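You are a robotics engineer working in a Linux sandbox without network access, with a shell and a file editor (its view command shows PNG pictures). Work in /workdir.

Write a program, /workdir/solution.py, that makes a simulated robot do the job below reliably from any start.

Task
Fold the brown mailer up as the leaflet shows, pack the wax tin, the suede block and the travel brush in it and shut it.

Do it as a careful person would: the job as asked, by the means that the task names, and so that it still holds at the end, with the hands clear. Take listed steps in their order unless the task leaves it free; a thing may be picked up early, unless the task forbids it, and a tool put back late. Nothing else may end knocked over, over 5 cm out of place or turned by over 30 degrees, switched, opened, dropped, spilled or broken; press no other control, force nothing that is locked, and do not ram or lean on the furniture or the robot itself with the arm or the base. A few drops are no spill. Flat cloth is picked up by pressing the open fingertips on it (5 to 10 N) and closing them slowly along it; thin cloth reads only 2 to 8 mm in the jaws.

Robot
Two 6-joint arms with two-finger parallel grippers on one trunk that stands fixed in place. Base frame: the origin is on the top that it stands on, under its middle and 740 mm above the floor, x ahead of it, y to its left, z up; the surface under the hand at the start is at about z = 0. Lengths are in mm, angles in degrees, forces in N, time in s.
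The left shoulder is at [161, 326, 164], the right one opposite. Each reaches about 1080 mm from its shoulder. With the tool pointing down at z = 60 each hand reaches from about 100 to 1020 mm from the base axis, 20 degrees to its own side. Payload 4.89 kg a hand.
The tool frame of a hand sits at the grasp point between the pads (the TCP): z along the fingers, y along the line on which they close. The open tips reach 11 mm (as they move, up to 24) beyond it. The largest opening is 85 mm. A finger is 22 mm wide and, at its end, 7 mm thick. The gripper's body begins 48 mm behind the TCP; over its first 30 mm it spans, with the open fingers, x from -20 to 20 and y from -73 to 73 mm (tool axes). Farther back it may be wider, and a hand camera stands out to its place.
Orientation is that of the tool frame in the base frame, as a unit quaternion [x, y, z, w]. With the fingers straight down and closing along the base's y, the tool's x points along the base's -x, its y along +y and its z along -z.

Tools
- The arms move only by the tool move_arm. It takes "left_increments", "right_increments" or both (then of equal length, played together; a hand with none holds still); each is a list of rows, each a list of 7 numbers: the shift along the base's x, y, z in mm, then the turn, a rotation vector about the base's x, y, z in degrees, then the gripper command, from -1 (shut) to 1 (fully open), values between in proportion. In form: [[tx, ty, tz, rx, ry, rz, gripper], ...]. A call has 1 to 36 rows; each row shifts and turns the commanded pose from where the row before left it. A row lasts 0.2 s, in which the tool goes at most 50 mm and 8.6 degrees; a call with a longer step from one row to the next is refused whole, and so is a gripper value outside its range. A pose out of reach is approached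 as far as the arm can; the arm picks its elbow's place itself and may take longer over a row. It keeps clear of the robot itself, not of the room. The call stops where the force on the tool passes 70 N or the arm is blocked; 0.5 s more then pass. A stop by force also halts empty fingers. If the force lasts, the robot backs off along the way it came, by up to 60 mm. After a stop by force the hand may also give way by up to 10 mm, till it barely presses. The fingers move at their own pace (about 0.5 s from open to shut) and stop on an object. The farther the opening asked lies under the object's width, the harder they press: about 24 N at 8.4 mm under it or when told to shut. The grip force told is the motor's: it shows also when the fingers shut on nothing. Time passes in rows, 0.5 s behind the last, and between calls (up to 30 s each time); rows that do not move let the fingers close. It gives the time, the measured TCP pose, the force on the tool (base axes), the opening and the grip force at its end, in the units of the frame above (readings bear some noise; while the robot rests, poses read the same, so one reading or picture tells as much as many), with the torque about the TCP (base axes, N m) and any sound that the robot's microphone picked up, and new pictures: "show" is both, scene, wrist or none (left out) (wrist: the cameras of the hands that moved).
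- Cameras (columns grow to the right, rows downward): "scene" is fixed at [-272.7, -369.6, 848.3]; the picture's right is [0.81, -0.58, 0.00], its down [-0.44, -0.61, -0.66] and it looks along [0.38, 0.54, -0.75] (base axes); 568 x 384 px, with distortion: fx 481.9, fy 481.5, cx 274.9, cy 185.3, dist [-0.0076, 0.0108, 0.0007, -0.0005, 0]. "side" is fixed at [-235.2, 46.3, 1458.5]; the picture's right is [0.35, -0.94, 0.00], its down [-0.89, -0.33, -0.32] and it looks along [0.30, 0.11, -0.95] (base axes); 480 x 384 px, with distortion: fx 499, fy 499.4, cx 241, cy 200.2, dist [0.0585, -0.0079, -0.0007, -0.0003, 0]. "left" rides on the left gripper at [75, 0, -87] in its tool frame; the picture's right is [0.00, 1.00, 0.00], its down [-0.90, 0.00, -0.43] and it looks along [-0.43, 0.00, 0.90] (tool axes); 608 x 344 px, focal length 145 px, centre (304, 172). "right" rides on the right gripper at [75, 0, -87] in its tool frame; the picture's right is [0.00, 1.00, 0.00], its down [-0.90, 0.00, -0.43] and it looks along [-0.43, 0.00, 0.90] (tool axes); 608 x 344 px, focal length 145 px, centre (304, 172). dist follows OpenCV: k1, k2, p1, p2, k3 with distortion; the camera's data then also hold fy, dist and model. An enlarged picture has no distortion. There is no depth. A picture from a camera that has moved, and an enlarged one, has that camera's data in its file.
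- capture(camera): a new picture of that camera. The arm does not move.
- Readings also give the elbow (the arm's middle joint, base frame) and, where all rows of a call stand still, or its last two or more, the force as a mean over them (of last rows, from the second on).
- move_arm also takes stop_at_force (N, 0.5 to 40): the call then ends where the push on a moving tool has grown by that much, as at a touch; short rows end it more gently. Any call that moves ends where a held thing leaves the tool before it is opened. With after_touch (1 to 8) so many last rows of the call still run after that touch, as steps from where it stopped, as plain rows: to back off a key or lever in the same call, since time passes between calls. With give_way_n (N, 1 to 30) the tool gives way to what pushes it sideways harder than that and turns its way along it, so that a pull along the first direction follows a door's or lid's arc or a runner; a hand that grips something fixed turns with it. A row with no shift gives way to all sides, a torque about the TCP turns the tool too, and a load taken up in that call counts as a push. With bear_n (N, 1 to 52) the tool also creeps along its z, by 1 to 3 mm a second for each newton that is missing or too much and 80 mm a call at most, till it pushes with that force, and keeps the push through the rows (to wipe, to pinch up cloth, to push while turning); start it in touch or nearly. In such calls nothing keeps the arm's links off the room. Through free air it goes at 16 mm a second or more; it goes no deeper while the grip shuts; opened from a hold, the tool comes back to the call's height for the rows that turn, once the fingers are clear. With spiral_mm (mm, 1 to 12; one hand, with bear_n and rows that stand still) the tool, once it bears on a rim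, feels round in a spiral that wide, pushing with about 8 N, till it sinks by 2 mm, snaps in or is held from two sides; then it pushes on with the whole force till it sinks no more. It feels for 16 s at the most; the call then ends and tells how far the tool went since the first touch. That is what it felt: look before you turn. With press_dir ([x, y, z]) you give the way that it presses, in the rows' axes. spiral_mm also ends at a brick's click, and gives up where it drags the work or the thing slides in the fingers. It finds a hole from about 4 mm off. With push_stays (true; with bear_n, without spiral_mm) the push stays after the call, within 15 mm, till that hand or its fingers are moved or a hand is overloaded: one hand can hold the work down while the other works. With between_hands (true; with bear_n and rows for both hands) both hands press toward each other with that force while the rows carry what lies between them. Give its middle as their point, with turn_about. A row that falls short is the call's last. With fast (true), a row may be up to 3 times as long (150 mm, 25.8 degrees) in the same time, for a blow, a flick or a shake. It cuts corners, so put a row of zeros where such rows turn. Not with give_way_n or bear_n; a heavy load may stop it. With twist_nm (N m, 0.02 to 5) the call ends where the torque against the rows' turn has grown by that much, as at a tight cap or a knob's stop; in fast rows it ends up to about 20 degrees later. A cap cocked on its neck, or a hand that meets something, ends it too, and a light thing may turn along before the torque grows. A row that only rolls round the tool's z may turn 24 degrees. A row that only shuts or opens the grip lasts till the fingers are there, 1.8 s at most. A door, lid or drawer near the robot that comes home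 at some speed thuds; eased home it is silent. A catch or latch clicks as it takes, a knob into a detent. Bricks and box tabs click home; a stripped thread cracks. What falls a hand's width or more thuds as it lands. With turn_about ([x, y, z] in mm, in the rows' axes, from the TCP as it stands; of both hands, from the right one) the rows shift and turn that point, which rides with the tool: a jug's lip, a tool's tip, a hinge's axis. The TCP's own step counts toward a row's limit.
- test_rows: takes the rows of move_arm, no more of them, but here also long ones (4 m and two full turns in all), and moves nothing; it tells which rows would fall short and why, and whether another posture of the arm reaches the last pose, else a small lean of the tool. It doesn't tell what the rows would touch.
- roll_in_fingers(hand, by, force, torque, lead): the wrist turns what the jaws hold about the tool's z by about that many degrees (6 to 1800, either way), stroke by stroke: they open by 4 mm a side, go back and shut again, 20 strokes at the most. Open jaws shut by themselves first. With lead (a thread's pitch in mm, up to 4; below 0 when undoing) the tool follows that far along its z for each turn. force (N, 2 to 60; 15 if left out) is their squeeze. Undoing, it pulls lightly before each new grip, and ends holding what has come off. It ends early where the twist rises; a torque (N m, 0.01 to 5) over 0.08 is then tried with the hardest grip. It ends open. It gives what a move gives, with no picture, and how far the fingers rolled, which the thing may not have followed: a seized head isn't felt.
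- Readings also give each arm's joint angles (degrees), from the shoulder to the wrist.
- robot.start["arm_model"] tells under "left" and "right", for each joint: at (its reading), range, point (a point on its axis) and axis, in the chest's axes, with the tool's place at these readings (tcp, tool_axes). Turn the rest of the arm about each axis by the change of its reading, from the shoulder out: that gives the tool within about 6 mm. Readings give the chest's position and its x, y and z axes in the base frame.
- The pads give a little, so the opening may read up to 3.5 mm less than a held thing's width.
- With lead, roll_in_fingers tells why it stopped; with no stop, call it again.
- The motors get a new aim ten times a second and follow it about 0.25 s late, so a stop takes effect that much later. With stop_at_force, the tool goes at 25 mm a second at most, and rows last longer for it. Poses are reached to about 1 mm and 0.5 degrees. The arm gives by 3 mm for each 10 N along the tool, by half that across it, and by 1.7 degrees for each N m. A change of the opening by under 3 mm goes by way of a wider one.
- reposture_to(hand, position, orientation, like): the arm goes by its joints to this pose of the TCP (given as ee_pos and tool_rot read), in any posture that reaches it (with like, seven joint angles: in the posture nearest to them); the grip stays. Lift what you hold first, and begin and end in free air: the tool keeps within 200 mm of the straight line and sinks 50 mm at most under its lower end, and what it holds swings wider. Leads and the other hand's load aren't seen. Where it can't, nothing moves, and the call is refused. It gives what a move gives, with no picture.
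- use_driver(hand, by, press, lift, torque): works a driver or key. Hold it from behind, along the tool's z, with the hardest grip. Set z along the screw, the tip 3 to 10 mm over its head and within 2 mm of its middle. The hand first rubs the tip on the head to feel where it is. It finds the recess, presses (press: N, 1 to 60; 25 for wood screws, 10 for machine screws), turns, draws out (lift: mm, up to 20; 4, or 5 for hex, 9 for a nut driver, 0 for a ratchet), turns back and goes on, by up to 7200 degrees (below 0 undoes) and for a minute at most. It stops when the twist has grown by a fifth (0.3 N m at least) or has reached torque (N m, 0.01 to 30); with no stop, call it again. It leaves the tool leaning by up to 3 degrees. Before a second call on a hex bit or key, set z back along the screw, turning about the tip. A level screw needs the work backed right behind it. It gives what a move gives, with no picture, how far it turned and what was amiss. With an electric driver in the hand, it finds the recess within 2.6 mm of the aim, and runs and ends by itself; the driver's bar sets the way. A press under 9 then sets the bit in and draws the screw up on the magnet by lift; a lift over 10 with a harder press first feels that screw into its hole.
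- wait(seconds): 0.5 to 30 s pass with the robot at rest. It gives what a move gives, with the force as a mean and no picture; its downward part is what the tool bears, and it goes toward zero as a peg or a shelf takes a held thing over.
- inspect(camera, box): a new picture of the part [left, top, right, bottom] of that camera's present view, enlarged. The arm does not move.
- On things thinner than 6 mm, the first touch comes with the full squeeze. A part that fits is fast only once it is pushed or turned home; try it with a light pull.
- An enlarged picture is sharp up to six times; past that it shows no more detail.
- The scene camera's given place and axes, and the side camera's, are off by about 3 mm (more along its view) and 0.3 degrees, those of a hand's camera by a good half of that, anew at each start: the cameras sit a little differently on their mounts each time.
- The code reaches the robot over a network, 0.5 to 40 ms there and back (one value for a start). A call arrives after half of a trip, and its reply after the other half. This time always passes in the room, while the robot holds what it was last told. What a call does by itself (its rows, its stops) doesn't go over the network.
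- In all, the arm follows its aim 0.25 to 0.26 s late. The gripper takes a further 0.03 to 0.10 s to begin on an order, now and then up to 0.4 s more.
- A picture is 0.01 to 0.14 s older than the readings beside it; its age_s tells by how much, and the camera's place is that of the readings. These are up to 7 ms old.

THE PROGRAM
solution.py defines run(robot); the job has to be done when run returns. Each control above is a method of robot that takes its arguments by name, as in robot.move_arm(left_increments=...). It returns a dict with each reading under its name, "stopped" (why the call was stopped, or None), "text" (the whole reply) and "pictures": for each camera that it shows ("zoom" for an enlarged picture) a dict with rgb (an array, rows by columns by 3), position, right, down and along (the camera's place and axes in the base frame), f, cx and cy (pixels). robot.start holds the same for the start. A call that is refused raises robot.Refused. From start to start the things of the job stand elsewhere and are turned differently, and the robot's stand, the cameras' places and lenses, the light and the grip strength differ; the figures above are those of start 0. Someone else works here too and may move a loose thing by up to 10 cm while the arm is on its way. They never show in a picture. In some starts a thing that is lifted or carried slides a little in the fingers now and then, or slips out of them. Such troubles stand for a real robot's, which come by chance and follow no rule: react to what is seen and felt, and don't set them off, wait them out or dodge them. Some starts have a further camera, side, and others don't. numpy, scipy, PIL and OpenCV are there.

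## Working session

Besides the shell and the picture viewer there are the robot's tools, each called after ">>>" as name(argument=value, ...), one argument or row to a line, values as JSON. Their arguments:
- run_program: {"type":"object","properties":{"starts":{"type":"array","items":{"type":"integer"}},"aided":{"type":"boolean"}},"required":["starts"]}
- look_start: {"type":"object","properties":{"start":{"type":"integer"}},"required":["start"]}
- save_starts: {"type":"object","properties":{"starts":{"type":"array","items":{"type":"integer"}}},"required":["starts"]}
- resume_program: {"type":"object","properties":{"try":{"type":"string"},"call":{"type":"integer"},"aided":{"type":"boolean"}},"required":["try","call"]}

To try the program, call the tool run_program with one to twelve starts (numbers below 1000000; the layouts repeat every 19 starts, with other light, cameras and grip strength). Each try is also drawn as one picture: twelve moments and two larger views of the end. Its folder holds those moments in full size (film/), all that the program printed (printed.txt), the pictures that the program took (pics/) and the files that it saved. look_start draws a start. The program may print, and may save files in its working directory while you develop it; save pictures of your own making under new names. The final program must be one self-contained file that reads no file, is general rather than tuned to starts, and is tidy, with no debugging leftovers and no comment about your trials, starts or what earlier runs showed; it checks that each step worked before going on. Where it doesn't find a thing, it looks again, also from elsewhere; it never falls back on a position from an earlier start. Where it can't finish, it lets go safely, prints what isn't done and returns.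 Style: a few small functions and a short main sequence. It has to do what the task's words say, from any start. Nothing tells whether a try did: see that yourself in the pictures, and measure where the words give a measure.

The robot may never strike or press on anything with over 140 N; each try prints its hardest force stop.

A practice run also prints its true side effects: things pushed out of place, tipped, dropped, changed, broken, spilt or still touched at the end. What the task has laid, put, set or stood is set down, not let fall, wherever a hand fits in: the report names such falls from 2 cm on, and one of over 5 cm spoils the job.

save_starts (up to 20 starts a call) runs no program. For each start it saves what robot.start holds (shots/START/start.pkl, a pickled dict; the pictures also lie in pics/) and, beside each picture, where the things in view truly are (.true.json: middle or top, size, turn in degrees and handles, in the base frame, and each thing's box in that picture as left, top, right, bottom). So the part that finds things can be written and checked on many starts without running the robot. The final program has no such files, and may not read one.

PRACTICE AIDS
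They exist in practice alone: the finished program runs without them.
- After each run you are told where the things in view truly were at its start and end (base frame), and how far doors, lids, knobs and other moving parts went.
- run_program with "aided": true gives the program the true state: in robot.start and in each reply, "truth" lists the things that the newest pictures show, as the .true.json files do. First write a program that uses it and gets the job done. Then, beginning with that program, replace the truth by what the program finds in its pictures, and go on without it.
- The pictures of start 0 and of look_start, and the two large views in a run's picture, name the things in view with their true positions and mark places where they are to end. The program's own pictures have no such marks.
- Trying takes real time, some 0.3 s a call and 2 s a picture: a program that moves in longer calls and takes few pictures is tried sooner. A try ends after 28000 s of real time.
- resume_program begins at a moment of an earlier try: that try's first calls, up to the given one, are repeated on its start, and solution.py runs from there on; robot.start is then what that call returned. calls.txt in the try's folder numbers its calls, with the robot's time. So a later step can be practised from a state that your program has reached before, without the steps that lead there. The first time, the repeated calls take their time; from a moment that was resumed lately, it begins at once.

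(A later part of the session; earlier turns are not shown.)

```bash
cd /workdir && cat src/c_fold.py
```

```text
HINGE_X, HINGE_Y, WALL, LID, RIM_X = 83.3, 48.7, 61.7, 94.9, 83.5
FINGER = 11.0
TIP_CORNERS = [(x, y, 0) for x in (-FINGER, FINGER) for y in (-7, 7)]

# A flap that is lifted off the table: its crease's name, a point on that crease, the way to its edge and how far that is.
Flap = namedtuple("Flap", "crease hinge out length")
TUCK_FLAP = Flap("tuck", vec(30, HINGE_Y + WALL + LID), vec(0, 1), 56.2)
FRONT_FLAP = Flap("front", vec(-30, -HINGE_Y), vec(0, -1), 61.3)


def outward(hand):
    return 90 - 90 * hand


def lookout(hand):
    """From here that hand's camera sees the whole mailer."""
    return Way(vec(160 * hand, 80, 215), down(-90), 0)


def look_out(arms):
    for hand in sorted(HANDS, key=lambda h: arms.at(h).tip[2]):
        arms.go(hand, *route(arms, hand, lookout(hand), 215))


def lowest(turn):
    """How far a corner of the shut fingertips lies under their middle."""
    return -min(turn.apply(TIP_CORNERS)[:, 2])


def bearing_on(point, turn):
    """The waypoint at which the shut fingertips touch that point with their lowest corner or edge."""
    corners = turn.apply(TIP_CORNERS)
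    return Way(point - corners[corners[:, 2] < 0.3 - lowest(turn)].mean(axis=0), turn, 0)


def press(arms, hand, xy, turn, newtons=32.0):
    """Pins the card under the shut fingertips."""
    level = CARD + lowest(turn)
    arms.go(hand, Way(vec(*xy, level + 4), turn, 0))
    arms.trust_reading(hand)
    arms.go(hand, Way(vec(*xy, level - 1), turn, pace=2.5), Way(vec(*xy, level - newtons / 3), pace=5))
    bear(arms, hand, newtons)


def bear(arms, hand, newtons):
    """Brings a pressing hand to that force."""
    for _ in range(3):
        missing = newtons - arms.force(hand)[2]
        if abs(missing) < 5:
            return
        arms.go(hand, above(arms.at(hand), -missing / 3, pace=4))


def swing(flap, radius, angles, back, up, pace):
    """Fingertip waypoints round a crease that lies on the table."""
    return [Way(vec(*(flap.hinge + flap.out * (radius * unit(a)[0] + back)), up + radius * unit(a)[1]), pace=pace) for a in angles]


def beside(flap, height, turn=None, pace=45):
    return Way(vec(*(flap.hinge + flap.out * (flap.length + FINGER + 5)), height), turn, 0, pace)


def catch_edge(arms, hand, flap, turn, deeper):
    """Pushes the fingers' side against a flat flap's edge, and swings it up."""
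    level, hold, out = lowest(turn), arms.force(-hand)[2], vec(*flap.out, 0)
    # Friction digs the tips in when they slide away from the shoulder, and lifts them the other way.
    away, across = vec(*arms.stretch_way(hand), 0), vec(out[1], -out[0], 0)
    low = level - 1.2 - 2 * out @ away - deeper
    start = beside(flap, low).tip + across * np.sign(across @ away) * np.clip(4 - 12 * out @ away, 0, 10)
    arms.go(hand, Way(vec(*start[:2], level + 4), turn, pace=25))
    arms.trust_reading(hand)
    arms.go(hand, Way(start, turn, pace=2))
    arms.go(hand, Way(beside(flap, low).tip - (9 + deeper) * out, pace=3))
    edge = (arms.felt(hand).tip[:2] - flap.hinge) @ flap.out - flap.length
    bear(arms, -hand, hold)
    arms.go(hand, *swing(flap, flap.length - 4, (0, 3, 7, 12), edge, low + 0.6, 4), *pause(0.4),
            *swing(flap, flap.length - 3.5, range(18, 61, 7), edge, level - 0.8, 8))


def lift_flap(arms, eyes, hand, flap, turn):
    """While the other hand pins the card, creases a flap until its edge stays off the table."""
    depths = [0, 0.6, 0, 1.2, 1.8]
    arms.go(hand, beside(flap, 0.75 * flap.length, turn))
    while eyes.follow({flap.crease: max(24, eyes.shape[flap.crease])})[flap.crease] < 12:
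        if not depths:
            raise Failed(f"the {flap.crease} flap would not lift")
        catch_edge(arms, hand, flap, turn, depths.pop(0))
        arms.go(hand, beside(flap, 0.75 * flap.length, turn))
    arms.trust_reading(hand)


def get_under(flap):
    """Waypoints that take the fingertips under a creased flap and begin to raise it."""
    return [beside(flap, 3, pace=25), *swing(flap, flap.length, range(18, 44, 5), FINGER - 2.5, 3 - flap.length * unit(18)[1], 8)]


def pinch(flap, angle, **rest):
    """The grip on a flap that stands at that angle."""
    tip = vec(*(flap.hinge + flap.out * 28 * unit(angle)[0]), CARD / 2 + 28 * unit(angle)[1])
    return Way(tip, spin(z=bearing(flap.out) - 90) * down(0, 0, 90 - angle), **rest)


def on_flap(flap, out, z, turn=None, pace=45):
    return Way(vec(*(flap.hinge + out * flap.out), z), turn, pace=pace)


def plan_grab(arms, flap, obstacles):
    """The right hand's turn for lifting a flap, and a pose for the left one that pins the card behind it."""
    turns = [down(bearing(flap.out), -lean * flap.out[1]) for lean in (0, 6, 12)]
    turn = roomiest(turns, lambda turn: min(room(1, arms.to_base(way), obstacles) for way in (beside(flap, 3, turn), on_flap(flap, 6, 25, turn))), 10)
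    ways = (standing_by(arms, 1), beside(flap, 60, turn), on_flap(flap, 6, 25, turn), pinch(flap, 58))
    right = [part for way in ways for part in arm_shape(1, arms.to_base(way))[:3]]
    leans = sorted(((x, y) for x in range(-24, 25, 12) for y in range(-24, 25, 12)), key=np.linalg.norm)
    pins = (bearing_on(on_flap(flap, -behind, CARD).tip + (aside, 0, 0), down(camera, *lean))
            for aside in (-10, 25, -35, 55) for lean in leans for behind in (66, 78) for camera in range(0, 360, 45))
    obstacles = np.vstack([obstacles, *right])
    return turn, roomiest(pins, lambda way: min(room(-1, arms.to_base(above(way, z)), obstacles) for z in (0, 50)), 16)


def check_pinch(arms):
    if not 1 < arms.read(1, "opening") < 4:
        raise Failed("the flap is not in the jaws")


def close_on(arms, grip):
    arms.trust_reading(1)
    arms.go(1, grip._replace(pace=15), Way(None, opening=0), *pause(0.4))
    check_pinch(arms)


def grab_flap(arms, eyes, flap):
    """The left hand pins the blank while the right one bends a flap up and pinches it."""
    planned, (turn, pin), grip = eyes.pose(), plan_grab(arms, flap, eyes.obstacles()), pinch(flap, 58, opening=34)
    stand_by(arms, 1)
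    arms.go(-1, *route(arms, -1, above(pin, 45), 70))
    arms.go(1, *route(arms, 1, beside(flap, 60, turn), 90))
    eyes.follow()
    if np.abs(wrap(eyes.pose() - planned)).max() > 15:
        raise Failed("the blank has been moved")
    press(arms, -1, pin.tip[:2], pin.turn)
    lift_flap(arms, eyes, 1, flap, turn)
    arms.go(1, *get_under(flap), on_flap(flap, 6, 25, pace=10), *pause(0.4), on_flap(flap, 57, 35, pace=25), on_flap(flap, 65, 70), along(grip, -42))
    close_on(arms, grip)
    eyes.shape[flap.crease] = 58
    arms.go(-1, above(pin, 40))
    stand_by(arms, -1)


def chain(wall, lid, hand_angle, slack):
    """The pinch on the tuck flap that gives the back wall and the lid's crease these angles."""
    y, z = vec(HINGE_Y, 0) + WALL * unit(wall) + (LID + slack) * unit(wall + lid)
    return above(pinch(TUCK_FLAP._replace(hinge=vec(TUCK_FLAP.hinge[0], y)), hand_angle, pace=22), z)


def chain_angles(shape):
    return shape["back"], shape["lid"], np.clip(shape["back"] + shape["lid"] + shape["tuck"], 58, 110), 0


def grab_raised_tuck(arms, eyes):
    """Pinches the tuck flap where a creased back wall holds it up."""
    stand_by(arms, -1)
    arms.go(1, *route(arms, 1, along(chain(*chain_angles(eyes.shape)), -55, opening=70), 260))
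    eyes.follow({k: eyes.shape[k] for k in ("back", "lid", "tuck")})
    close_on(arms, chain(*chain_angles(eyes.shape))._replace(opening=70))


def pull_taut(arms, angles, slipped):
    """Draws back the hand until the straight chain pulls lightly on it. Tells how far out on the tuck flap the pinch has slipped."""
    for _ in range(6):
        if -arms.force(1)[1:] @ unit(angles[0]) > 2:
            break
        slipped += 2
        arms.go(1, along(chain(*angles), -slipped))
    return slipped


def fold_back_wall(arms, eyes):
    """Leads the pinched tuck flap so that the back wall is creased well past square and the lid stays leaning back.
    Pushed together near the table, a chain whose back wall has been up once buckles upward."""
    legs = (([(25, 0, 65, 4), (60, 0, 85, 5), (107, 0, 120, 5.5)], 3), ([(60, 0, 80, 3), (12, 0, 51, 2)], 0.4),
            ([(30, -30, 51, 0), (37, -42, 51, 0), (45, -54, 51, 0)], 0.6), ([(110, -70, 75, 0), (153, -80, 90, 0)], 7), ([(90, -40, 90, 0)], 0.4))
    fetch_blank(arms, eyes)
    turn, last, slipped = down(-90, -17, -15), chain_angles(eyes.shape), 0
    arms.go(-1, *route(arms, -1, Way(vec(0, -24, 50), turn, 0), 200))
    eyes.follow()
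    press(arms, -1, (0, -24), turn, 38)
    for leg, seconds in legs:
        check_pinch(arms)
        arms.go(1, *(along(chain(*angles), -slipped) for a, b in zip([last, *leg], leg) for angles in np.linspace(a, b, 5)[1:]), *pause(seconds))
        last = leg[-1]
        if last[1] == 0:
            slipped = pull_taut(arms, last, slipped)
    arms.go(1, Way(None, opening=40), along(arms.at(1), -45, opening=40), Way(vec(120, 0, 190), opening=0))
    arms.go(-1, Way(vec(0, -24, 20)))


def fold_front_wall(arms, eyes):
    flap, pushed = (FRONT_FLAP._replace(hinge=vec(x, -HINGE_Y)) for x in (54, 66))
    arms.go(-1, Way(vec(-30, 20, min(85, arms.at(-1).tip[2]))))
    press(arms, -1, (-30, 28), down(-90, -18, -3), 38)
    arms.go(1, Way(vec(120, 0, 190), None, 0), Way(vec(60, -110, 90), down(-90)))
    lift_flap(arms, eyes, 1, flap, down(-90))
    arms.go(1, *get_under(flap), *swing(pushed, 45, range(45, 136, 15), FINGER, CARD, 12))
    arms.trust_reading(1)
    arms.go(1, *swing(pushed, 45, (143, 151), FINGER, CARD, 12), *pause(7), *swing(pushed, 45, (120, 90, 70), 16, 5, 25), Way(vec(66, -95, 90)))
    arms.go(-1, Way(vec(-45, 15, 85)))


def hold_floor(arms, hand):
    """Pins the floor on that hand's side, from above the walls, unless it does so already."""
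    if arms.force(hand)[2] < 15 or np.linalg.norm(arms.at(hand).tip[:2] - (42 * hand, 0)) > 12:
        turn = down(outward(hand), 14 * hand)
        rise(arms, 85, *HANDS)
        arms.go(hand, Way(vec(60 * hand, 0, 85), turn, 0))
        press(arms, hand, (42 * hand, 0), turn, 25)


def sweep_ear(arms, hand, end):
    """Sweeps a front (-1) or back (1) ear nearly flat onto its wall, so that it springs back to square."""
    def way(out, into, z, lean_out, lean_y, swivel=0, pace=14):
        turn = down(-90 + hand * swivel, hand * lean_out, lean_y)
        return Way(vec(hand * (HINGE_X + out), end * (HINGE_Y - into), z), turn, 0, pace)

    if end > 0:
        start = [way(66, 10, 85, 6, 0, 90, 45), way(66, -34, 14, 14, 8, 90, 30), way(33, -33, 12, 32, 10, 90, 25)]
        sweep = [way(30, 14, 12, 26, 10, 90), way(16, 29, 33, 16, 0, 45)]
    else:
        start = [way(66, -10, 85, 0, -6, 0, 45), way(64, -41, 12, 0, -6, 0, 30), way(32, -40, 10, 0, -10, 0, 25)]
        sweep = [way(29, 11, 10, 9, -11, 20), way(15, 29, 33, 12, 4)]
    sweep += [way(-8, 32, 33, 10, 2 - 8 * end), way(-19, 26, 27, 5, -16 * end)]
    hold_floor(arms, -hand)
    arms.go(hand, *start)
    arms.trust_reading(hand)
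    arms.go(hand, *sweep, way(-26, 21, 12, 4, -16 * end, 0, 8), way(-27, 16, 12, 4, -16 * end, 0, 4), *pause(2.4),
            *sweep[:1:-1], way(16, 30, 33, 12, 4), way(30, 36, 85, 8, 0, 0, 45))


def fold_ear(arms, eyes, hand, end):
    """An ear that jams is not creased but pushes the tray along; then it is swept again."""
    wall, leaning = ("front", 78) if end < 0 else ("back", 69)
    for _ in range(3):
        before = eyes.pose()
        sweep_ear(arms, hand, end)
        eyes.shape[f"{HANDS[hand]} {wall} ear"] = 90
        eyes.follow({wall: leaning})
        if np.abs(wrap(eyes.pose() - before)).max() < 13:
            return
        recentre(arms, eyes)


def fold_ears(arms, eyes, hand):
    """Folds in the ears on that hand's side, and then pins the floor there, from where its camera sees them."""
    for end, wall in ((-1, "front"), (1, "back")):
        if eyes.shape[f"{HANDS[hand]} {wall} ear"] < 70:
            fold_ear(arms, eyes, hand, end)
    hold_floor(arms, hand)


def right_walls(arms, eyes):
    """Nudges both long walls upright again, or their ears would stand too high for the side walls."""
    front = lambda y, z, pace=45: Way(vec(58, y, z), down(-90), 0, pace)
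    back = lambda y, z, pace=45: Way(vec(30, y, z), down(0, 8, 8), 0, pace)
    hold_floor(arms, -1)
    arms.go(1, front(-20, 85), front(-88, 85), front(-88, 42), front(-58, 42, 10), *pause(1), front(-80, 42), front(-80, 90))
    arms.go(1, Way(vec(110, -30, 140)), Way(vec(120, 100, 200), down(0, 8, 8)), back(215, 200), back(215, 105), back(165, 112, 20),
            back(105, 145, 15), *pause(2.4), back(190, 125, 25), back(195, 215), Way(vec(130, 120, 215)), lookout(1))


def side_angles(hand):
    return {f"{HANDS[hand]} {part}": angle for part, angle in (("wall", 90), ("rim", 85), ("inner", 94))}


def lift_side(arms, eyes, hand):
    """Creases the inner wall up off the table, while the other hand pins the outer one."""
    turn, over = down(outward(hand), 0, 12), down(outward(-hand), -14 * hand, -4)
    rise(arms, 85, *HANDS)
    arms.move({hand: [Way(vec(230 * hand, 22, 85), turn, 0)], -hand: [*pause(0.6), Way(vec(122 * hand, -8, 85), over, 0)]})
    press(arms, -hand, (122 * hand, -8), over)
    lift_flap(arms, eyes, hand, Flap(f"{HANDS[hand]} inner", vec(150 * hand, 22), vec(hand, 0), 63.3), turn)


def push_till_click(arms, hand, way, depths):
    """Presses down on a side wall step by step, giving way outward where the wall pushes the hand that way."""
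    for depth in depths:
        way = way._replace(tip=way.tip + (hand * np.clip(0.25 * hand * arms.force(hand)[0] - 0.5, 0, 2), 0, 0))
        arms.go(hand, above(way, -depth, pace=3))
        if arms.heard("click") or arms.force(hand)[2] > 54:
            break
    return arms.heard("click")


def roll_side(arms, hand):
    """Raises a side wall, rolls its inner wall over and down, and presses it with the palm. Tells whether the tabs clicked."""
    def fork(x, z, lean, opening, y, tilt=12, pace=15):
        middle = vec(x, z) + opening / 2 * unit(-lean)
        return Way(vec(hand * middle[0], y, middle[1]), down(-90, hand * lean, tilt), opening, pace)

    path = ((212, 8, 12, 0, 28), (175, 38, 18, 0, 20), (135, 66, 26, 0, 10), (100, 84, 34, 50, 0, 14), (72, 84, 40, 50, 0, 14),
            (50, 76, 40, 50, 0, 14), (46, 63, 25, 46, 0), (53, 38, 10, 35, 10, 0), (60, 30, 2, 30, 22, -22), (81, 24, 0, 4.5, 29, -39))
    arms.go(hand, fork(232, 85, 12, 0, 28, pace=45))
    hold_floor(arms, -hand)
    arms.go(hand, fork(232, 45, 12, 0, 28, pace=45), fork(228, 6, 12, 0, 28, pace=25))
    arms.go(hand, *(fork(*p) for p in path))
    clicked = push_till_click(arms, hand, fork(81, 11, 0, 4.5, 29, -39), (-6, 0, 5, 8, 10.5, 13, 15.5, 18))
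    arms.go(hand, fork(81, 16, 0, 4.5, 29, -39), fork(74, 19, 0, 20, 29, -39), *pause(0.8), fork(74, 27, 0, 20, 29, -36),
            fork(74, 85, 0, 20, 0, 0, 45), Way(vec(130 * hand, 0, 130)))
    return clicked


def press_tabs(arms, hand):
    """Presses on the inner wall's top edge with the shut fingertips."""
    rise(arms, 85, -hand)
    arms.go(-hand, Way(vec(-150 * hand, 0, 130)))
    for y in (0, -20, 20):
        touch = Way(vec(hand * (RIM_X - 3), y, WALL + 2), down(-90, -10 * hand), 0)
        arms.go(hand, above(touch, 25), above(touch, 6, pace=10))
        clicked = push_till_click(arms, hand, touch, np.arange(3, 22, 3))
        arms.go(hand, above(touch, 25, pace=10))
        if clicked:
            return
    raise Failed("a side wall's tabs did not click home")


def fold_side(arms, eyes, hand):
    wall, _, inner = side_angles(hand)
    if eyes.shape[wall] < 15 and eyes.shape[inner] < 15:
        lift_side(arms, eyes, hand)
    if not roll_side(arms, hand) and eyes.follow(side_angles(hand))[wall] > 80:
        press_tabs(arms, hand)
```

```bash
cd /workdir && cat src/d_pack.py
```

```text
Grasp = namedtuple("Grasp", "hand way width lean")
SKIM = 16


def grasp_way(item, pose, width, lean):
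    """The hand as it holds an item on the table, its jaws closing along the pose's yaw. Leaning, it grips as deep as it can."""
    height = 1.5 + FINGER * abs(unit(lean)[1]) if lean else item.size[2] - 12
    return opened(Way(vec(*pose[:2], height), spin(z=pose[2]) * down(-90, 0, lean), width - 10), 0)


def grasps(item, pose, lean, crosswise):
    hand, round_one = (1 if pose[1] < 0 else -1), item.size[0] == item.size[1]
    return [Grasp(hand, grasp_way(item, pose + (0, 0, twist), item.size[across], lean), item.size[across], lean)
            for across in crosswise for twist in range(90 * across, 360, 30 if round_one else 180)]


def opened(way, opening):
    """The same pose of the hand with its jaws opened, which draws the fingertips back."""
    return along(way, tip_reach(opening) - tip_reach(way.opening), opening=opening)


def held_pose(item, grasp, way):
    """Where an item lies when the hand that holds it stands at that waypoint."""
    return vec(*way.tip[:2], bearing(way.turn.apply([0, 1, 0])) + 90 * (grasp.width != item.size[0]))


def grasp_room(grasp, obstacles):
    jaws, fingers = grasp.way.turn.apply([[0, grasp.width / 2 + 16, 0], [0, 0, 40]])
    tips = balls(*((grasp.way.tip + side * jaws, grasp.way.tip + side * jaws - fingers, 8) for side in (-1, 1)))
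    return min(gap(tips, obstacles) + 15, gap(tips, arm_shape(grasp.hand, grasp.way)[0]) - 36,
               *(room(grasp.hand, above(grasp.way, z), obstacles) for z in (0, 70)))


def holds(arms, grasp):
    return 11 < arms.read(grasp.hand, "opening") < grasp.width + 3.5


def pick(arms, eyes, name, grasp):
    """Looks at an item from just above, and lifts it if the grasp still suits it. Tells whether it is in the jaws."""
    hand, expected, obstacles = grasp.hand, eyes.items[name], eyes.obstacles(name)
    stand_by(arms, -hand)
    arms.go(hand, *route(arms, hand, arms.from_base(above(opened(grasp.way, 85), 50)), 190))
    if not eyes.relocate(name, eyes.picture(hand), expected):
        return False
    shift, turn = eyes.items[name][:2] - expected[:2], wrap(eyes.items[name][2] - expected[2], 180)
    way = grasp.way._replace(tip=grasp.way.tip + (*shift, 0), turn=spin(z=turn) * grasp.way.turn)
    if np.linalg.norm(shift) > 18 or abs(turn) > 18 or grasp_room(grasp._replace(way=way), obstacles) < min(8, grasp_room(grasp, obstacles) - 4):
        return False
    way, wide = arms.from_base(way), grasp.width + (8 if in_box(eyes, name) else 26)
    arms.go(hand, above(opened(way, wide), 28))
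    arms.trust_reading(hand)
    arms.go(hand, opened(way, wide)._replace(pace=10), *pause(0.4), Way(None, opening=0), *pause(0.6), above(way, SKIM, pace=8))
    return holds(arms, grasp)


def lower(arms, hand, goal):
    """Lowers a held item until it touches. If it lands high up, on a wall, it is tried nearer to the mailer's middle."""
    hover = arms.at(hand).tip[2]
    for nudge in (0, 8, 16):
        way = goal._replace(tip=goal.tip - vec(*nudge * unit(bearing(goal.tip)), 0))
        arms.trust_reading(hand)
        arms.go(hand, level_with(way, hover - 2))
        arms.go(hand, above(way, -7, pace=4.5), stop_at_force=4)
        if arms.at(hand).tip[2] < way.tip[2] + 28 or arms.read(hand, "opening") < 11:
            return way
        arms.go(hand, level_with(way, hover))
    raise Failed("something is in the way")


def set_down(arms, eyes, name, grasp, goal):
    """Carries the held item low over a place, sets it down there and sees where it lies."""
    hand, item = grasp.hand, ITEMS[name]
    arms.go(hand, *route(arms, hand, goal, 90, eyes.obstacles(name), goal.tip[2] + SKIM))
    goal = lower(arms, hand, goal) if holds(arms, grasp) else goal
    if not holds(arms, grasp):
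        return eyes.search(name)
    free, place = arms.read(hand, "opening") + 8.5, arms.to_base(goal)
    arms.go(hand, Way(None, opening=free), *pause(0.4), above(opened(goal, free), 75, pace=25))
    pictures = [eyes.picture(h) for h in (hand, -hand)]
    eyes.follow(pictures=pictures)
    seen = eyes.close_look(name, pictures[0], place.tip)
    eyes.items[name] = held_pose(item, grasp, place) if seen is None else seen


def transfer(arms, eyes, name, grasp, place):
    """Tries once to bring an item to a place. If the arm gets stuck, later plans shun that grasp."""
    try:
        if pick(arms, eyes, name, grasp):
            set_down(arms, eyes, name, grasp, arms.from_base(place))
    except Failed:
        eyes.shunned.append(grasp.way.turn)
        let_go(arms)
        with suppress(Failed):
            stand_by(arms, grasp.hand)


def handle(arms, eyes, name, plan):
    """Moves an item for as long as plan(eyes, name) gives a grasp and a place for it."""
    for _ in range(10):
        move = plan(eyes, name)
        if move is None:
            eyes.shunned.clear()
            return
        transfer(arms, eyes, name, *move)
    raise GivenUp(f"the {name} could not be moved")


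def best_grasp(eyes, name, pose, lean, crosswise):
    """The room at the roomiest grasp with that lean, and that grasp."""
    def room_of(grasp):
        return min(grasp_room(grasp, obstacles), 45) - 100 * any((grasp.way.turn * turn.inv()).magnitude() < 0.6 for turn in eyes.shunned)

    obstacles = eyes.obstacles(name)
    return max(((room_of(grasp), grasp) for grasp in grasps(ITEMS[name], pose, lean, crosswise)), key=lambda pair: pair[0])


def free_spots(eyes, name, hand, taken):
    """Places for an item on that hand's side and outside the taken part of the table, the handiest first."""
    table = eyes.table
    free = (table.clearance(taken) > ITEMS[name].size[0] / 2 + 8) & (table.clearance(~table.bare) > 42) & eyes.apart(name, table, 100)
    spots = [xy for xy in table.xy[::4, ::4][free[::4, ::4]] if 100 < xy[0] < 480 and hand * xy[1] < 0]
    return sorted(spots, key=lambda xy: np.linalg.norm(xy - (300, -230 * hand)) + 2 * max(0, 305 - np.linalg.norm(xy - pan_axis(hand))))[:40]


def setting_aside(eyes, name, taken):
    """A grasp of an item and a free place for it; if possible one from which it can go straight into the box."""
    def room_of(move):
        grasp, way = move
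        space = grasp_room(grasp._replace(way=way), obstacles)
        return space if space < 12 else min(space, max(12, best_grasp(eyes, name, held_pose(item, grasp, way), item.lean, [item.across])[0]))

    item, obstacles = ITEMS[name], eyes.obstacles(name)
    # An item that is taken a little askew turns into line as the jaws close.
    picks = [best_grasp(eyes, name, eyes.items[name] + (0, 0, askew), lean, {item.across, True})
             for askew in (0, -15, 15) for lean in (0, -20, 20, -32, 32, -42, 42, -50, 50)]
    picks = [grasp for space, grasp in picks if space >= min(20, max(pair[0] for pair in picks))]
    moves = [(grasp, grasp_way(item, (*xy, twist), grasp.width, grasp.lean))
             for xy in free_spots(eyes, name, picks[0].hand, taken) for grasp in picks[:3] for twist in range(0, 360, 45)]
    if not moves:
        raise GivenUp(f"there is no free place for the {name}")
    return roomiest(moves, room_of, 20)


def footprint(table, shapes, margin):
    """The part of the table that the mailer covers in these shapes, with room for the hands round it."""
    hulls = [cv2.convexHull(np.float32(np.vstack(folded(shape, CORNERS))[:, :2]))[:, 0] for shape in shapes]
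    return table.clearance(table.marked(hulls)) <= margin


def clear_away(arms, eyes, taken):
    """Sets aside the items that lie on a part of the table."""
    def plan(eyes, name):
        if (taken & (eyes.table.distance(eyes.items[name]) < ITEMS[name].size[0] / 2 - 5)).any():
            return setting_aside(eyes, name, taken)

    for name in ITEMS:
        handle(arms, eyes, name, plan)


def in_box(eyes, name):
    return (np.abs(spin(z=-eyes.pose()[2]).apply(eyes.items[name] - eyes.pose())[:2]) < (86, 52)).all()


def clear_of_flaps(eyes, name):
    """Whether an item in the box leaves room along the walls for the tuck flap and the wings."""
    x, y = placed(placed(ITEMS[name].outline, *eyes.items[name]) - eyes.pose()[:2], 0, 0, -eyes.pose()[2]).T
    return y.min() > -43 and np.abs(x).max() < 75


def place_in_box(eyes, item):
    xy = placed(np.array([item.place]), *eyes.pose())[0]
    return above(grasp_way(item, (*xy, eyes.pose()[2]), item.size[item.across], item.lean), CARD)


def packing(eyes, name):
    """The next move toward the box: straight in, or first to a place where the hand can take the item upright."""
    if in_box(eyes, name):
        return None
    item = ITEMS[name]
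    space, grasp = best_grasp(eyes, name, eyes.items[name], item.lean, [item.across])
    return (grasp, place_in_box(eyes, item)) if space >= 10 else setting_aside(eyes, name, footprint(eyes.table, [eyes.shape], 30))


def repacking(eyes, name):
    """The move that takes an item up inside the box and puts it right."""
    item, place = ITEMS[name], place_in_box(eyes, ITEMS[name])
    grasp = min(grasps(item, eyes.items[name], item.lean, [item.across]), key=lambda g: (g.way.turn * place.turn.inv()).magnitude())
    return grasp._replace(way=above(grasp.way, CARD)), place


def pack(arms, eyes):
    rise(arms, 130, *HANDS)
    for name in ITEMS:
        handle(arms, eyes, name, packing)
        for _ in range(2):
            if not clear_of_flaps(eyes, name):
                transfer(arms, eyes, name, *repacking(eyes, name))
                handle(arms, eyes, name, packing)
    look_out(arms)
    eyes.follow({k: eyes.shape[k] for k in ("back", "lid")})
```

```bash
cd /workdir && cat src/b_spot.py src/b_track.py
```

```text
def oblong(length, width, middle=0.0):
    return np.array(both_halves((length / 2, -width / 2), (length / 2, width / 2))) + (middle, 0)


def disc(radius):
    return np.array([radius * unit(a) for a in range(0, 360, 15)])


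# A mark on an item: its colour map, its outlines on the top, how far it runs down the sides,
# the contrast that other things reach too, and by how much the mark usually exceeds that.
Mark = namedtuple("Mark", "colour outlines depth stray usual")
# An item, with its place in the box, whether it lies across the box there, and the lean of the hand that packs it.
Item = namedtuple("Item", "size outline marks place across lean")
BLOCK_ENDS = [oblong(13, 27, x) for x in (-22.5, 22.5)]
ITEMS = {
    "wax tin": Item((52, 52, 17), disc(26), [Mark("red", [disc(26)], 8, 0, 0.25), Mark("light", [disc(20)], 0, 0, 0.6)], (19, -13), False, 0),
    "suede block": Item((58, 27, 16), oblong(58, 27), [Mark("blue", [oblong(32, 27)], 16, 0, 0.4), Mark("light", BLOCK_ENDS, 0, 0, 0.3)], (16, 30.5), False, -10),
    "travel brush": Item((80, 28, 22), oblong(80, 28), [Mark("orange", [oblong(80, 28)], 14, 0.18, 0.45)], (-32, 3.5), True, 0),
}


class Area:
    """A rectangle of the table, cut into square cells."""

    def __init__(self, low, high, cell):
        self.cell = cell
        self.xy = np.dstack(np.meshgrid(np.arange(low[0], high[0], cell), np.arange(low[1], high[1], cell)))

    def seen(self, picture, colour, z):
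        """One of a picture's colour maps as it would look from straight above, for things at that height."""
        return sample(picture[colour], pixels(picture, in_view(picture, np.insert(self.xy, 2, z, axis=2))))

    def distance(self, point):
        return np.linalg.norm(self.xy - point[:2], axis=2)

    def clearance(self, mask):
        """Each cell's distance to the nearest marked one."""
        return np.minimum(cv2.distanceTransform(np.uint8(mask == 0), cv2.DIST_L2, 5), 1000) * self.cell

    def marked(self, outlines):
        mask = np.zeros(self.xy.shape[:2], np.uint8)
        for outline in outlines:
            cv2.fillPoly(mask, [np.int32(8 * (outline[:, :2] - self.xy[0, 0]) / self.cell)], 1, shift=3)
        return mask


def placed(outline, x, y, yaw):
    return outline[:, :2] @ [unit(yaw), unit(yaw + 90)] + (x, y)


def stencil(outlines, cell, beside=(), spared=()):
    """A filter for the contrast of outlines with their surroundings. What is beside them counts as part, unless it is spared."""
    half = cell * np.ceil((np.abs(np.vstack([*outlines, *beside, *spared])).max() + 12) / cell)
    square = Area((-half, -half), (half + cell / 2,) * 2, cell)
    inside = square.marked(outlines) | square.marked(beside) & ~square.marked(spared)
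    around = (square.clearance(inside) <= 5 + cell) & (inside == 0)
    return np.float32(inside / inside.sum() - around / around.sum())


def best_match(area, yaws, score):
    """The highest of score(yaw) over the area, and its x, y and yaw."""
    peaks = [(cv2.minMaxLoc(score(yaw)), yaw) for yaw in yaws]
    (_, value, _, (column, row)), yaw = max(peaks, key=lambda peak: peak[0][1])
    return value, vec(*area.xy[row, column], yaw)


def spot_blank(pictures):
    area, outlines = Area((-250, -600), (650, 600), 5), folded(flat(0, 0, 0), CORNERS)
    card = sum(area.seen(p, "card", CARD) for p in pictures) / len(pictures)
    return best_match(area, range(0, 360, 4), lambda yaw: cv2.filter2D(card, -1, stencil([placed(o, 0, 0, yaw) for o in outlines], area.cell)))


def spot_item(item, pictures, area, allowed, yaws, near=None):
    """How clearly the pictures show that item in an area, and where. Told a place near it, it also reckons with its sides."""
    top, eye = item.size[2], pictures[0]["position"]

    def contrast(seen, yaw, outlines, depth):
        outlines = [placed(o, 0, 0, yaw) for o in outlines]
        sides = [] if near is None else [o + (eye[:2] - near[:2] - o) * d / (eye[2] - top + d) for o in outlines for d in np.linspace(0, depth, 6)]
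        return cv2.filter2D(seen, -1, stencil(outlines, area.cell, sides, [placed(item.outline, 0, 0, yaw)]))

    def score(yaw):
        marks = [(contrast(seen, yaw, outlines, depth) - stray) / usual for seen, (_, outlines, depth, stray, usual) in zip(maps, item.marks)]
        return np.maximum(marks, 0).prod(axis=0) ** (1 / len(marks)) * allowed

    maps = [sum(area.seen(p, mark.colour, top) for p in pictures) / len(pictures) for mark in item.marks]
    return best_match(area, [0] if item.size[0] == item.size[1] else yaws, score)


LEAFLET_SLOPE = 0.3


class Table(Area):
    """A map of the table top: how far it reaches, where it is bare, and what stands on it."""

    def __init__(self, pictures, shape):
        super().__init__((-200, -800), (760, 800), 5)
        seen = np.max([self.seen(p, "table", 0) for p in pictures], axis=0) > 0.5
        seen = (self.clearance(self.clearance(~seen) > 15) <= 15) | self.marked(folded(shape, CORNERS))
        columns, rows = (np.flatnonzero(counts > 0.3 * counts.max()) for counts in (seen.sum(axis=0), seen.sum(axis=1)))
        self.top = np.zeros(seen.shape, bool)
        self.top[rows[0]:rows[-1], columns[0]:columns[-1]] = True
        self.edge = self.xy[0, columns[-1], 0]
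        self.bare = self.top & (self.clearance(self.clearance(seen) > 35) > 55)
        covered = self.top & (seen == 0) & (self.xy[..., 0] > 280)
        _, patches, sizes, _ = cv2.connectedComponentsWithStats(np.uint8(covered))
        self.tall = self.clearance(self.clearance(covered & (sizes[patches, 4] > 1000)) > 50) > 50
        rim = self.xy[self.tall & (self.clearance(~self.tall) < 40)][::60]
        self.standing = [(x + LEAFLET_SLOPE * z, y, z, 15) for x, y in rim for z in (20, 75, 130, 185, 240)]


# Places from which the hands look over the table: ahead, aside, up, and the wrist's lean.
VIEWS = (((270, 150, 300, 25), (360, 330, 310, 35)), ((340, 110, 330, 38), (400, 430, 330, 15)), ((320, 160, 215, 0),))
SWAYING = {"front": 2, "back": 3, "lid": 4, "tuck": 4, **{f"{side} {part}": 4 for side in HANDS.values() for part in ("front ear", "back ear", "wing")}}


class Eyes:
    """Keeps track of the table, the mailer and the items with the cameras on the hands."""

    def __init__(self, arms):
        self.arms, self.items, self.shunned, self.cast = arms, {}, [], {}
        self.mount = {h: mount_error(arms.reading["pictures"][name], *arms.measured(h)) for h, name in HANDS.items()}
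        self.shape = self.table = self.recognised = None

    def picture(self, hand):
        picture = self.arms.robot.capture(camera=HANDS[hand])["pictures"][HANDS[hand]]
        if hand not in self.cast:
            self.cast[hand] = colour_cast(picture)
        return tinted({**picture, "position": picture["position"] + self.mount[hand] @ camera_axes(picture)}, self.cast[hand])

    def overview(self, views):
        pictures, arms = [], self.arms
        for x, y, z, lean in views:
            arms.move({h: route(arms, h, arms.from_base(Way(vec(x, -h * y, z), down(180, lean), 0)), 330) for h in HANDS})
            pictures += [self.picture(h) for h in HANDS]
        return pictures

    def survey(self):
        """Finds the flat blank, maps the table and finds the items."""
        pictures = []
        for views in VIEWS:
            pictures += self.overview(views)
            score, pose = spot_blank(pictures)
            if score > 0.6:
                self.shape = flat(*pose)
                self.follow(pictures=pictures)
                self.table = Table(pictures, self.shape)
                self.arms.standing = self.table.standing
                for name in ITEMS:
                    self.search(name, pictures)
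                return
        raise GivenUp("the mailer is not to be seen")

    def pose(self):
        return vec(self.shape["x"], self.shape["y"], wrap(self.shape["yaw"]))

    def follow(self, angles=(), pictures=None):
        """Measures the mailer afresh, after a step that was to bring creases to these angles; the hands' frame goes with it."""
        pictures, angles = pictures or [self.picture(h) for h in HANDS], dict(angles)
        doubts = {"x": 6, "y": 6, "yaw": 3, **{k: v for k, v in SWAYING.items() if abs(self.shape[k]) > 5}, **dict.fromkeys(angles, 6)}
        shape = bent_onto(self.shape, self.shape, angles, pictures)
        moved = shifted_onto(shape, pictures)
        if agreement(moved, pictures) > 1.1 * agreement(shape, pictures):
            shape = shifted_onto(bent_onto(moved, self.shape, angles, pictures), pictures)
        shape, errors = fitted(shape, doubts, pictures)
        self.recognised = (np.abs(errors) < 2.5).sum() > max(20, len(errors) / 2)
        if self.recognised:
            self.shape.update({k: shape[k] for k in ("x", "y", "yaw", *angles)})
        self.arms.set_frame(*self.pose())
        return self.shape

    def look_over(self, angles):
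        """Measures the mailer from both sides, and from farther off if it does not look as it should. The ears do not show from there."""
        for views in VIEWS[::-1]:
            self.follow({k: angle for k, angle in angles.items() if not k.endswith("ear")}, self.overview(views))
            if self.recognised:
                return self.shape
        raise GivenUp("the mailer no longer has a shape that can be worked on")

    def apart(self, name, area, distance=24):
        """The cells of an area that lie so far from the other items."""
        return np.all([area.distance(pose) > distance for other, pose in self.items.items() if other != name], axis=0)

    def search(self, name, pictures=None):
        """Looks for an item all over the table, from other places too if need be."""
        allowed = self.table.top & ~self.table.tall & self.apart(name, self.table)
        for views in VIEWS * 2:
            score, pose = spot_item(ITEMS[name], pictures or self.overview(views), self.table, allowed, range(0, 180, 10))
            if score > 0.15:
                self.items[name] = pose
                return
            pictures = None
        raise GivenUp(f"the {name} is not to be seen")

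    def close_look(self, name, picture, near):
        """The exact pose of an item that lies near a place, or None. One that has tumbled is known by its outline alone."""
        item, wide = ITEMS[name], Area(near[:2] - 190, near[:2] + 190, 2.5)
        tumbled = item._replace(marks=[Mark("thing", [item.outline], item.size[2], 0.25, 0.9)])
        for looks, reach in ((item, 130), (tumbled, 25)):
            likely = self.apart(name, wide) * (wide.distance(near) < reach) * (1 - wide.distance(near) / 400)
            pose = spot_item(looks, [picture], wide, likely, range(0, 180, 10), near)[1]
            narrow = Area(pose[:2] - 70, pose[:2] + 70, 1)
            score, pose = spot_item(looks, [picture], narrow, narrow.distance(pose) < 14, pose[2] + np.arange(-12, 13, 1.5), pose)
            if score > 0.4:
                return pose

    def relocate(self, name, picture, near):
        """Notes where an item lies now. Tells whether the picture showed it close by; else it is sought all over the table."""
        pose = self.close_look(name, picture, near)
        if pose is None:
            self.search(name)
        else:
            self.items[name] = pose
        return pose is not None

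    def obstacles(self, name=None):
        """Balls for what stands on the table, the mailer's raised panels and the other items."""
        found = [*self.table.standing, *((*p, 3) for p in np.vstack(folded(self.shape, EDGES))[::4] if p[2] > 8)]
        for other, pose in self.items.items():
            length, width, _ = ITEMS[other].size
            if other != name:
                found += [(*(pose[:2] + part * (length - width) * unit(pose[2])), 10, width / 2) for part in (-0.5, 0, 0.5)]
        return np.array(found)
```

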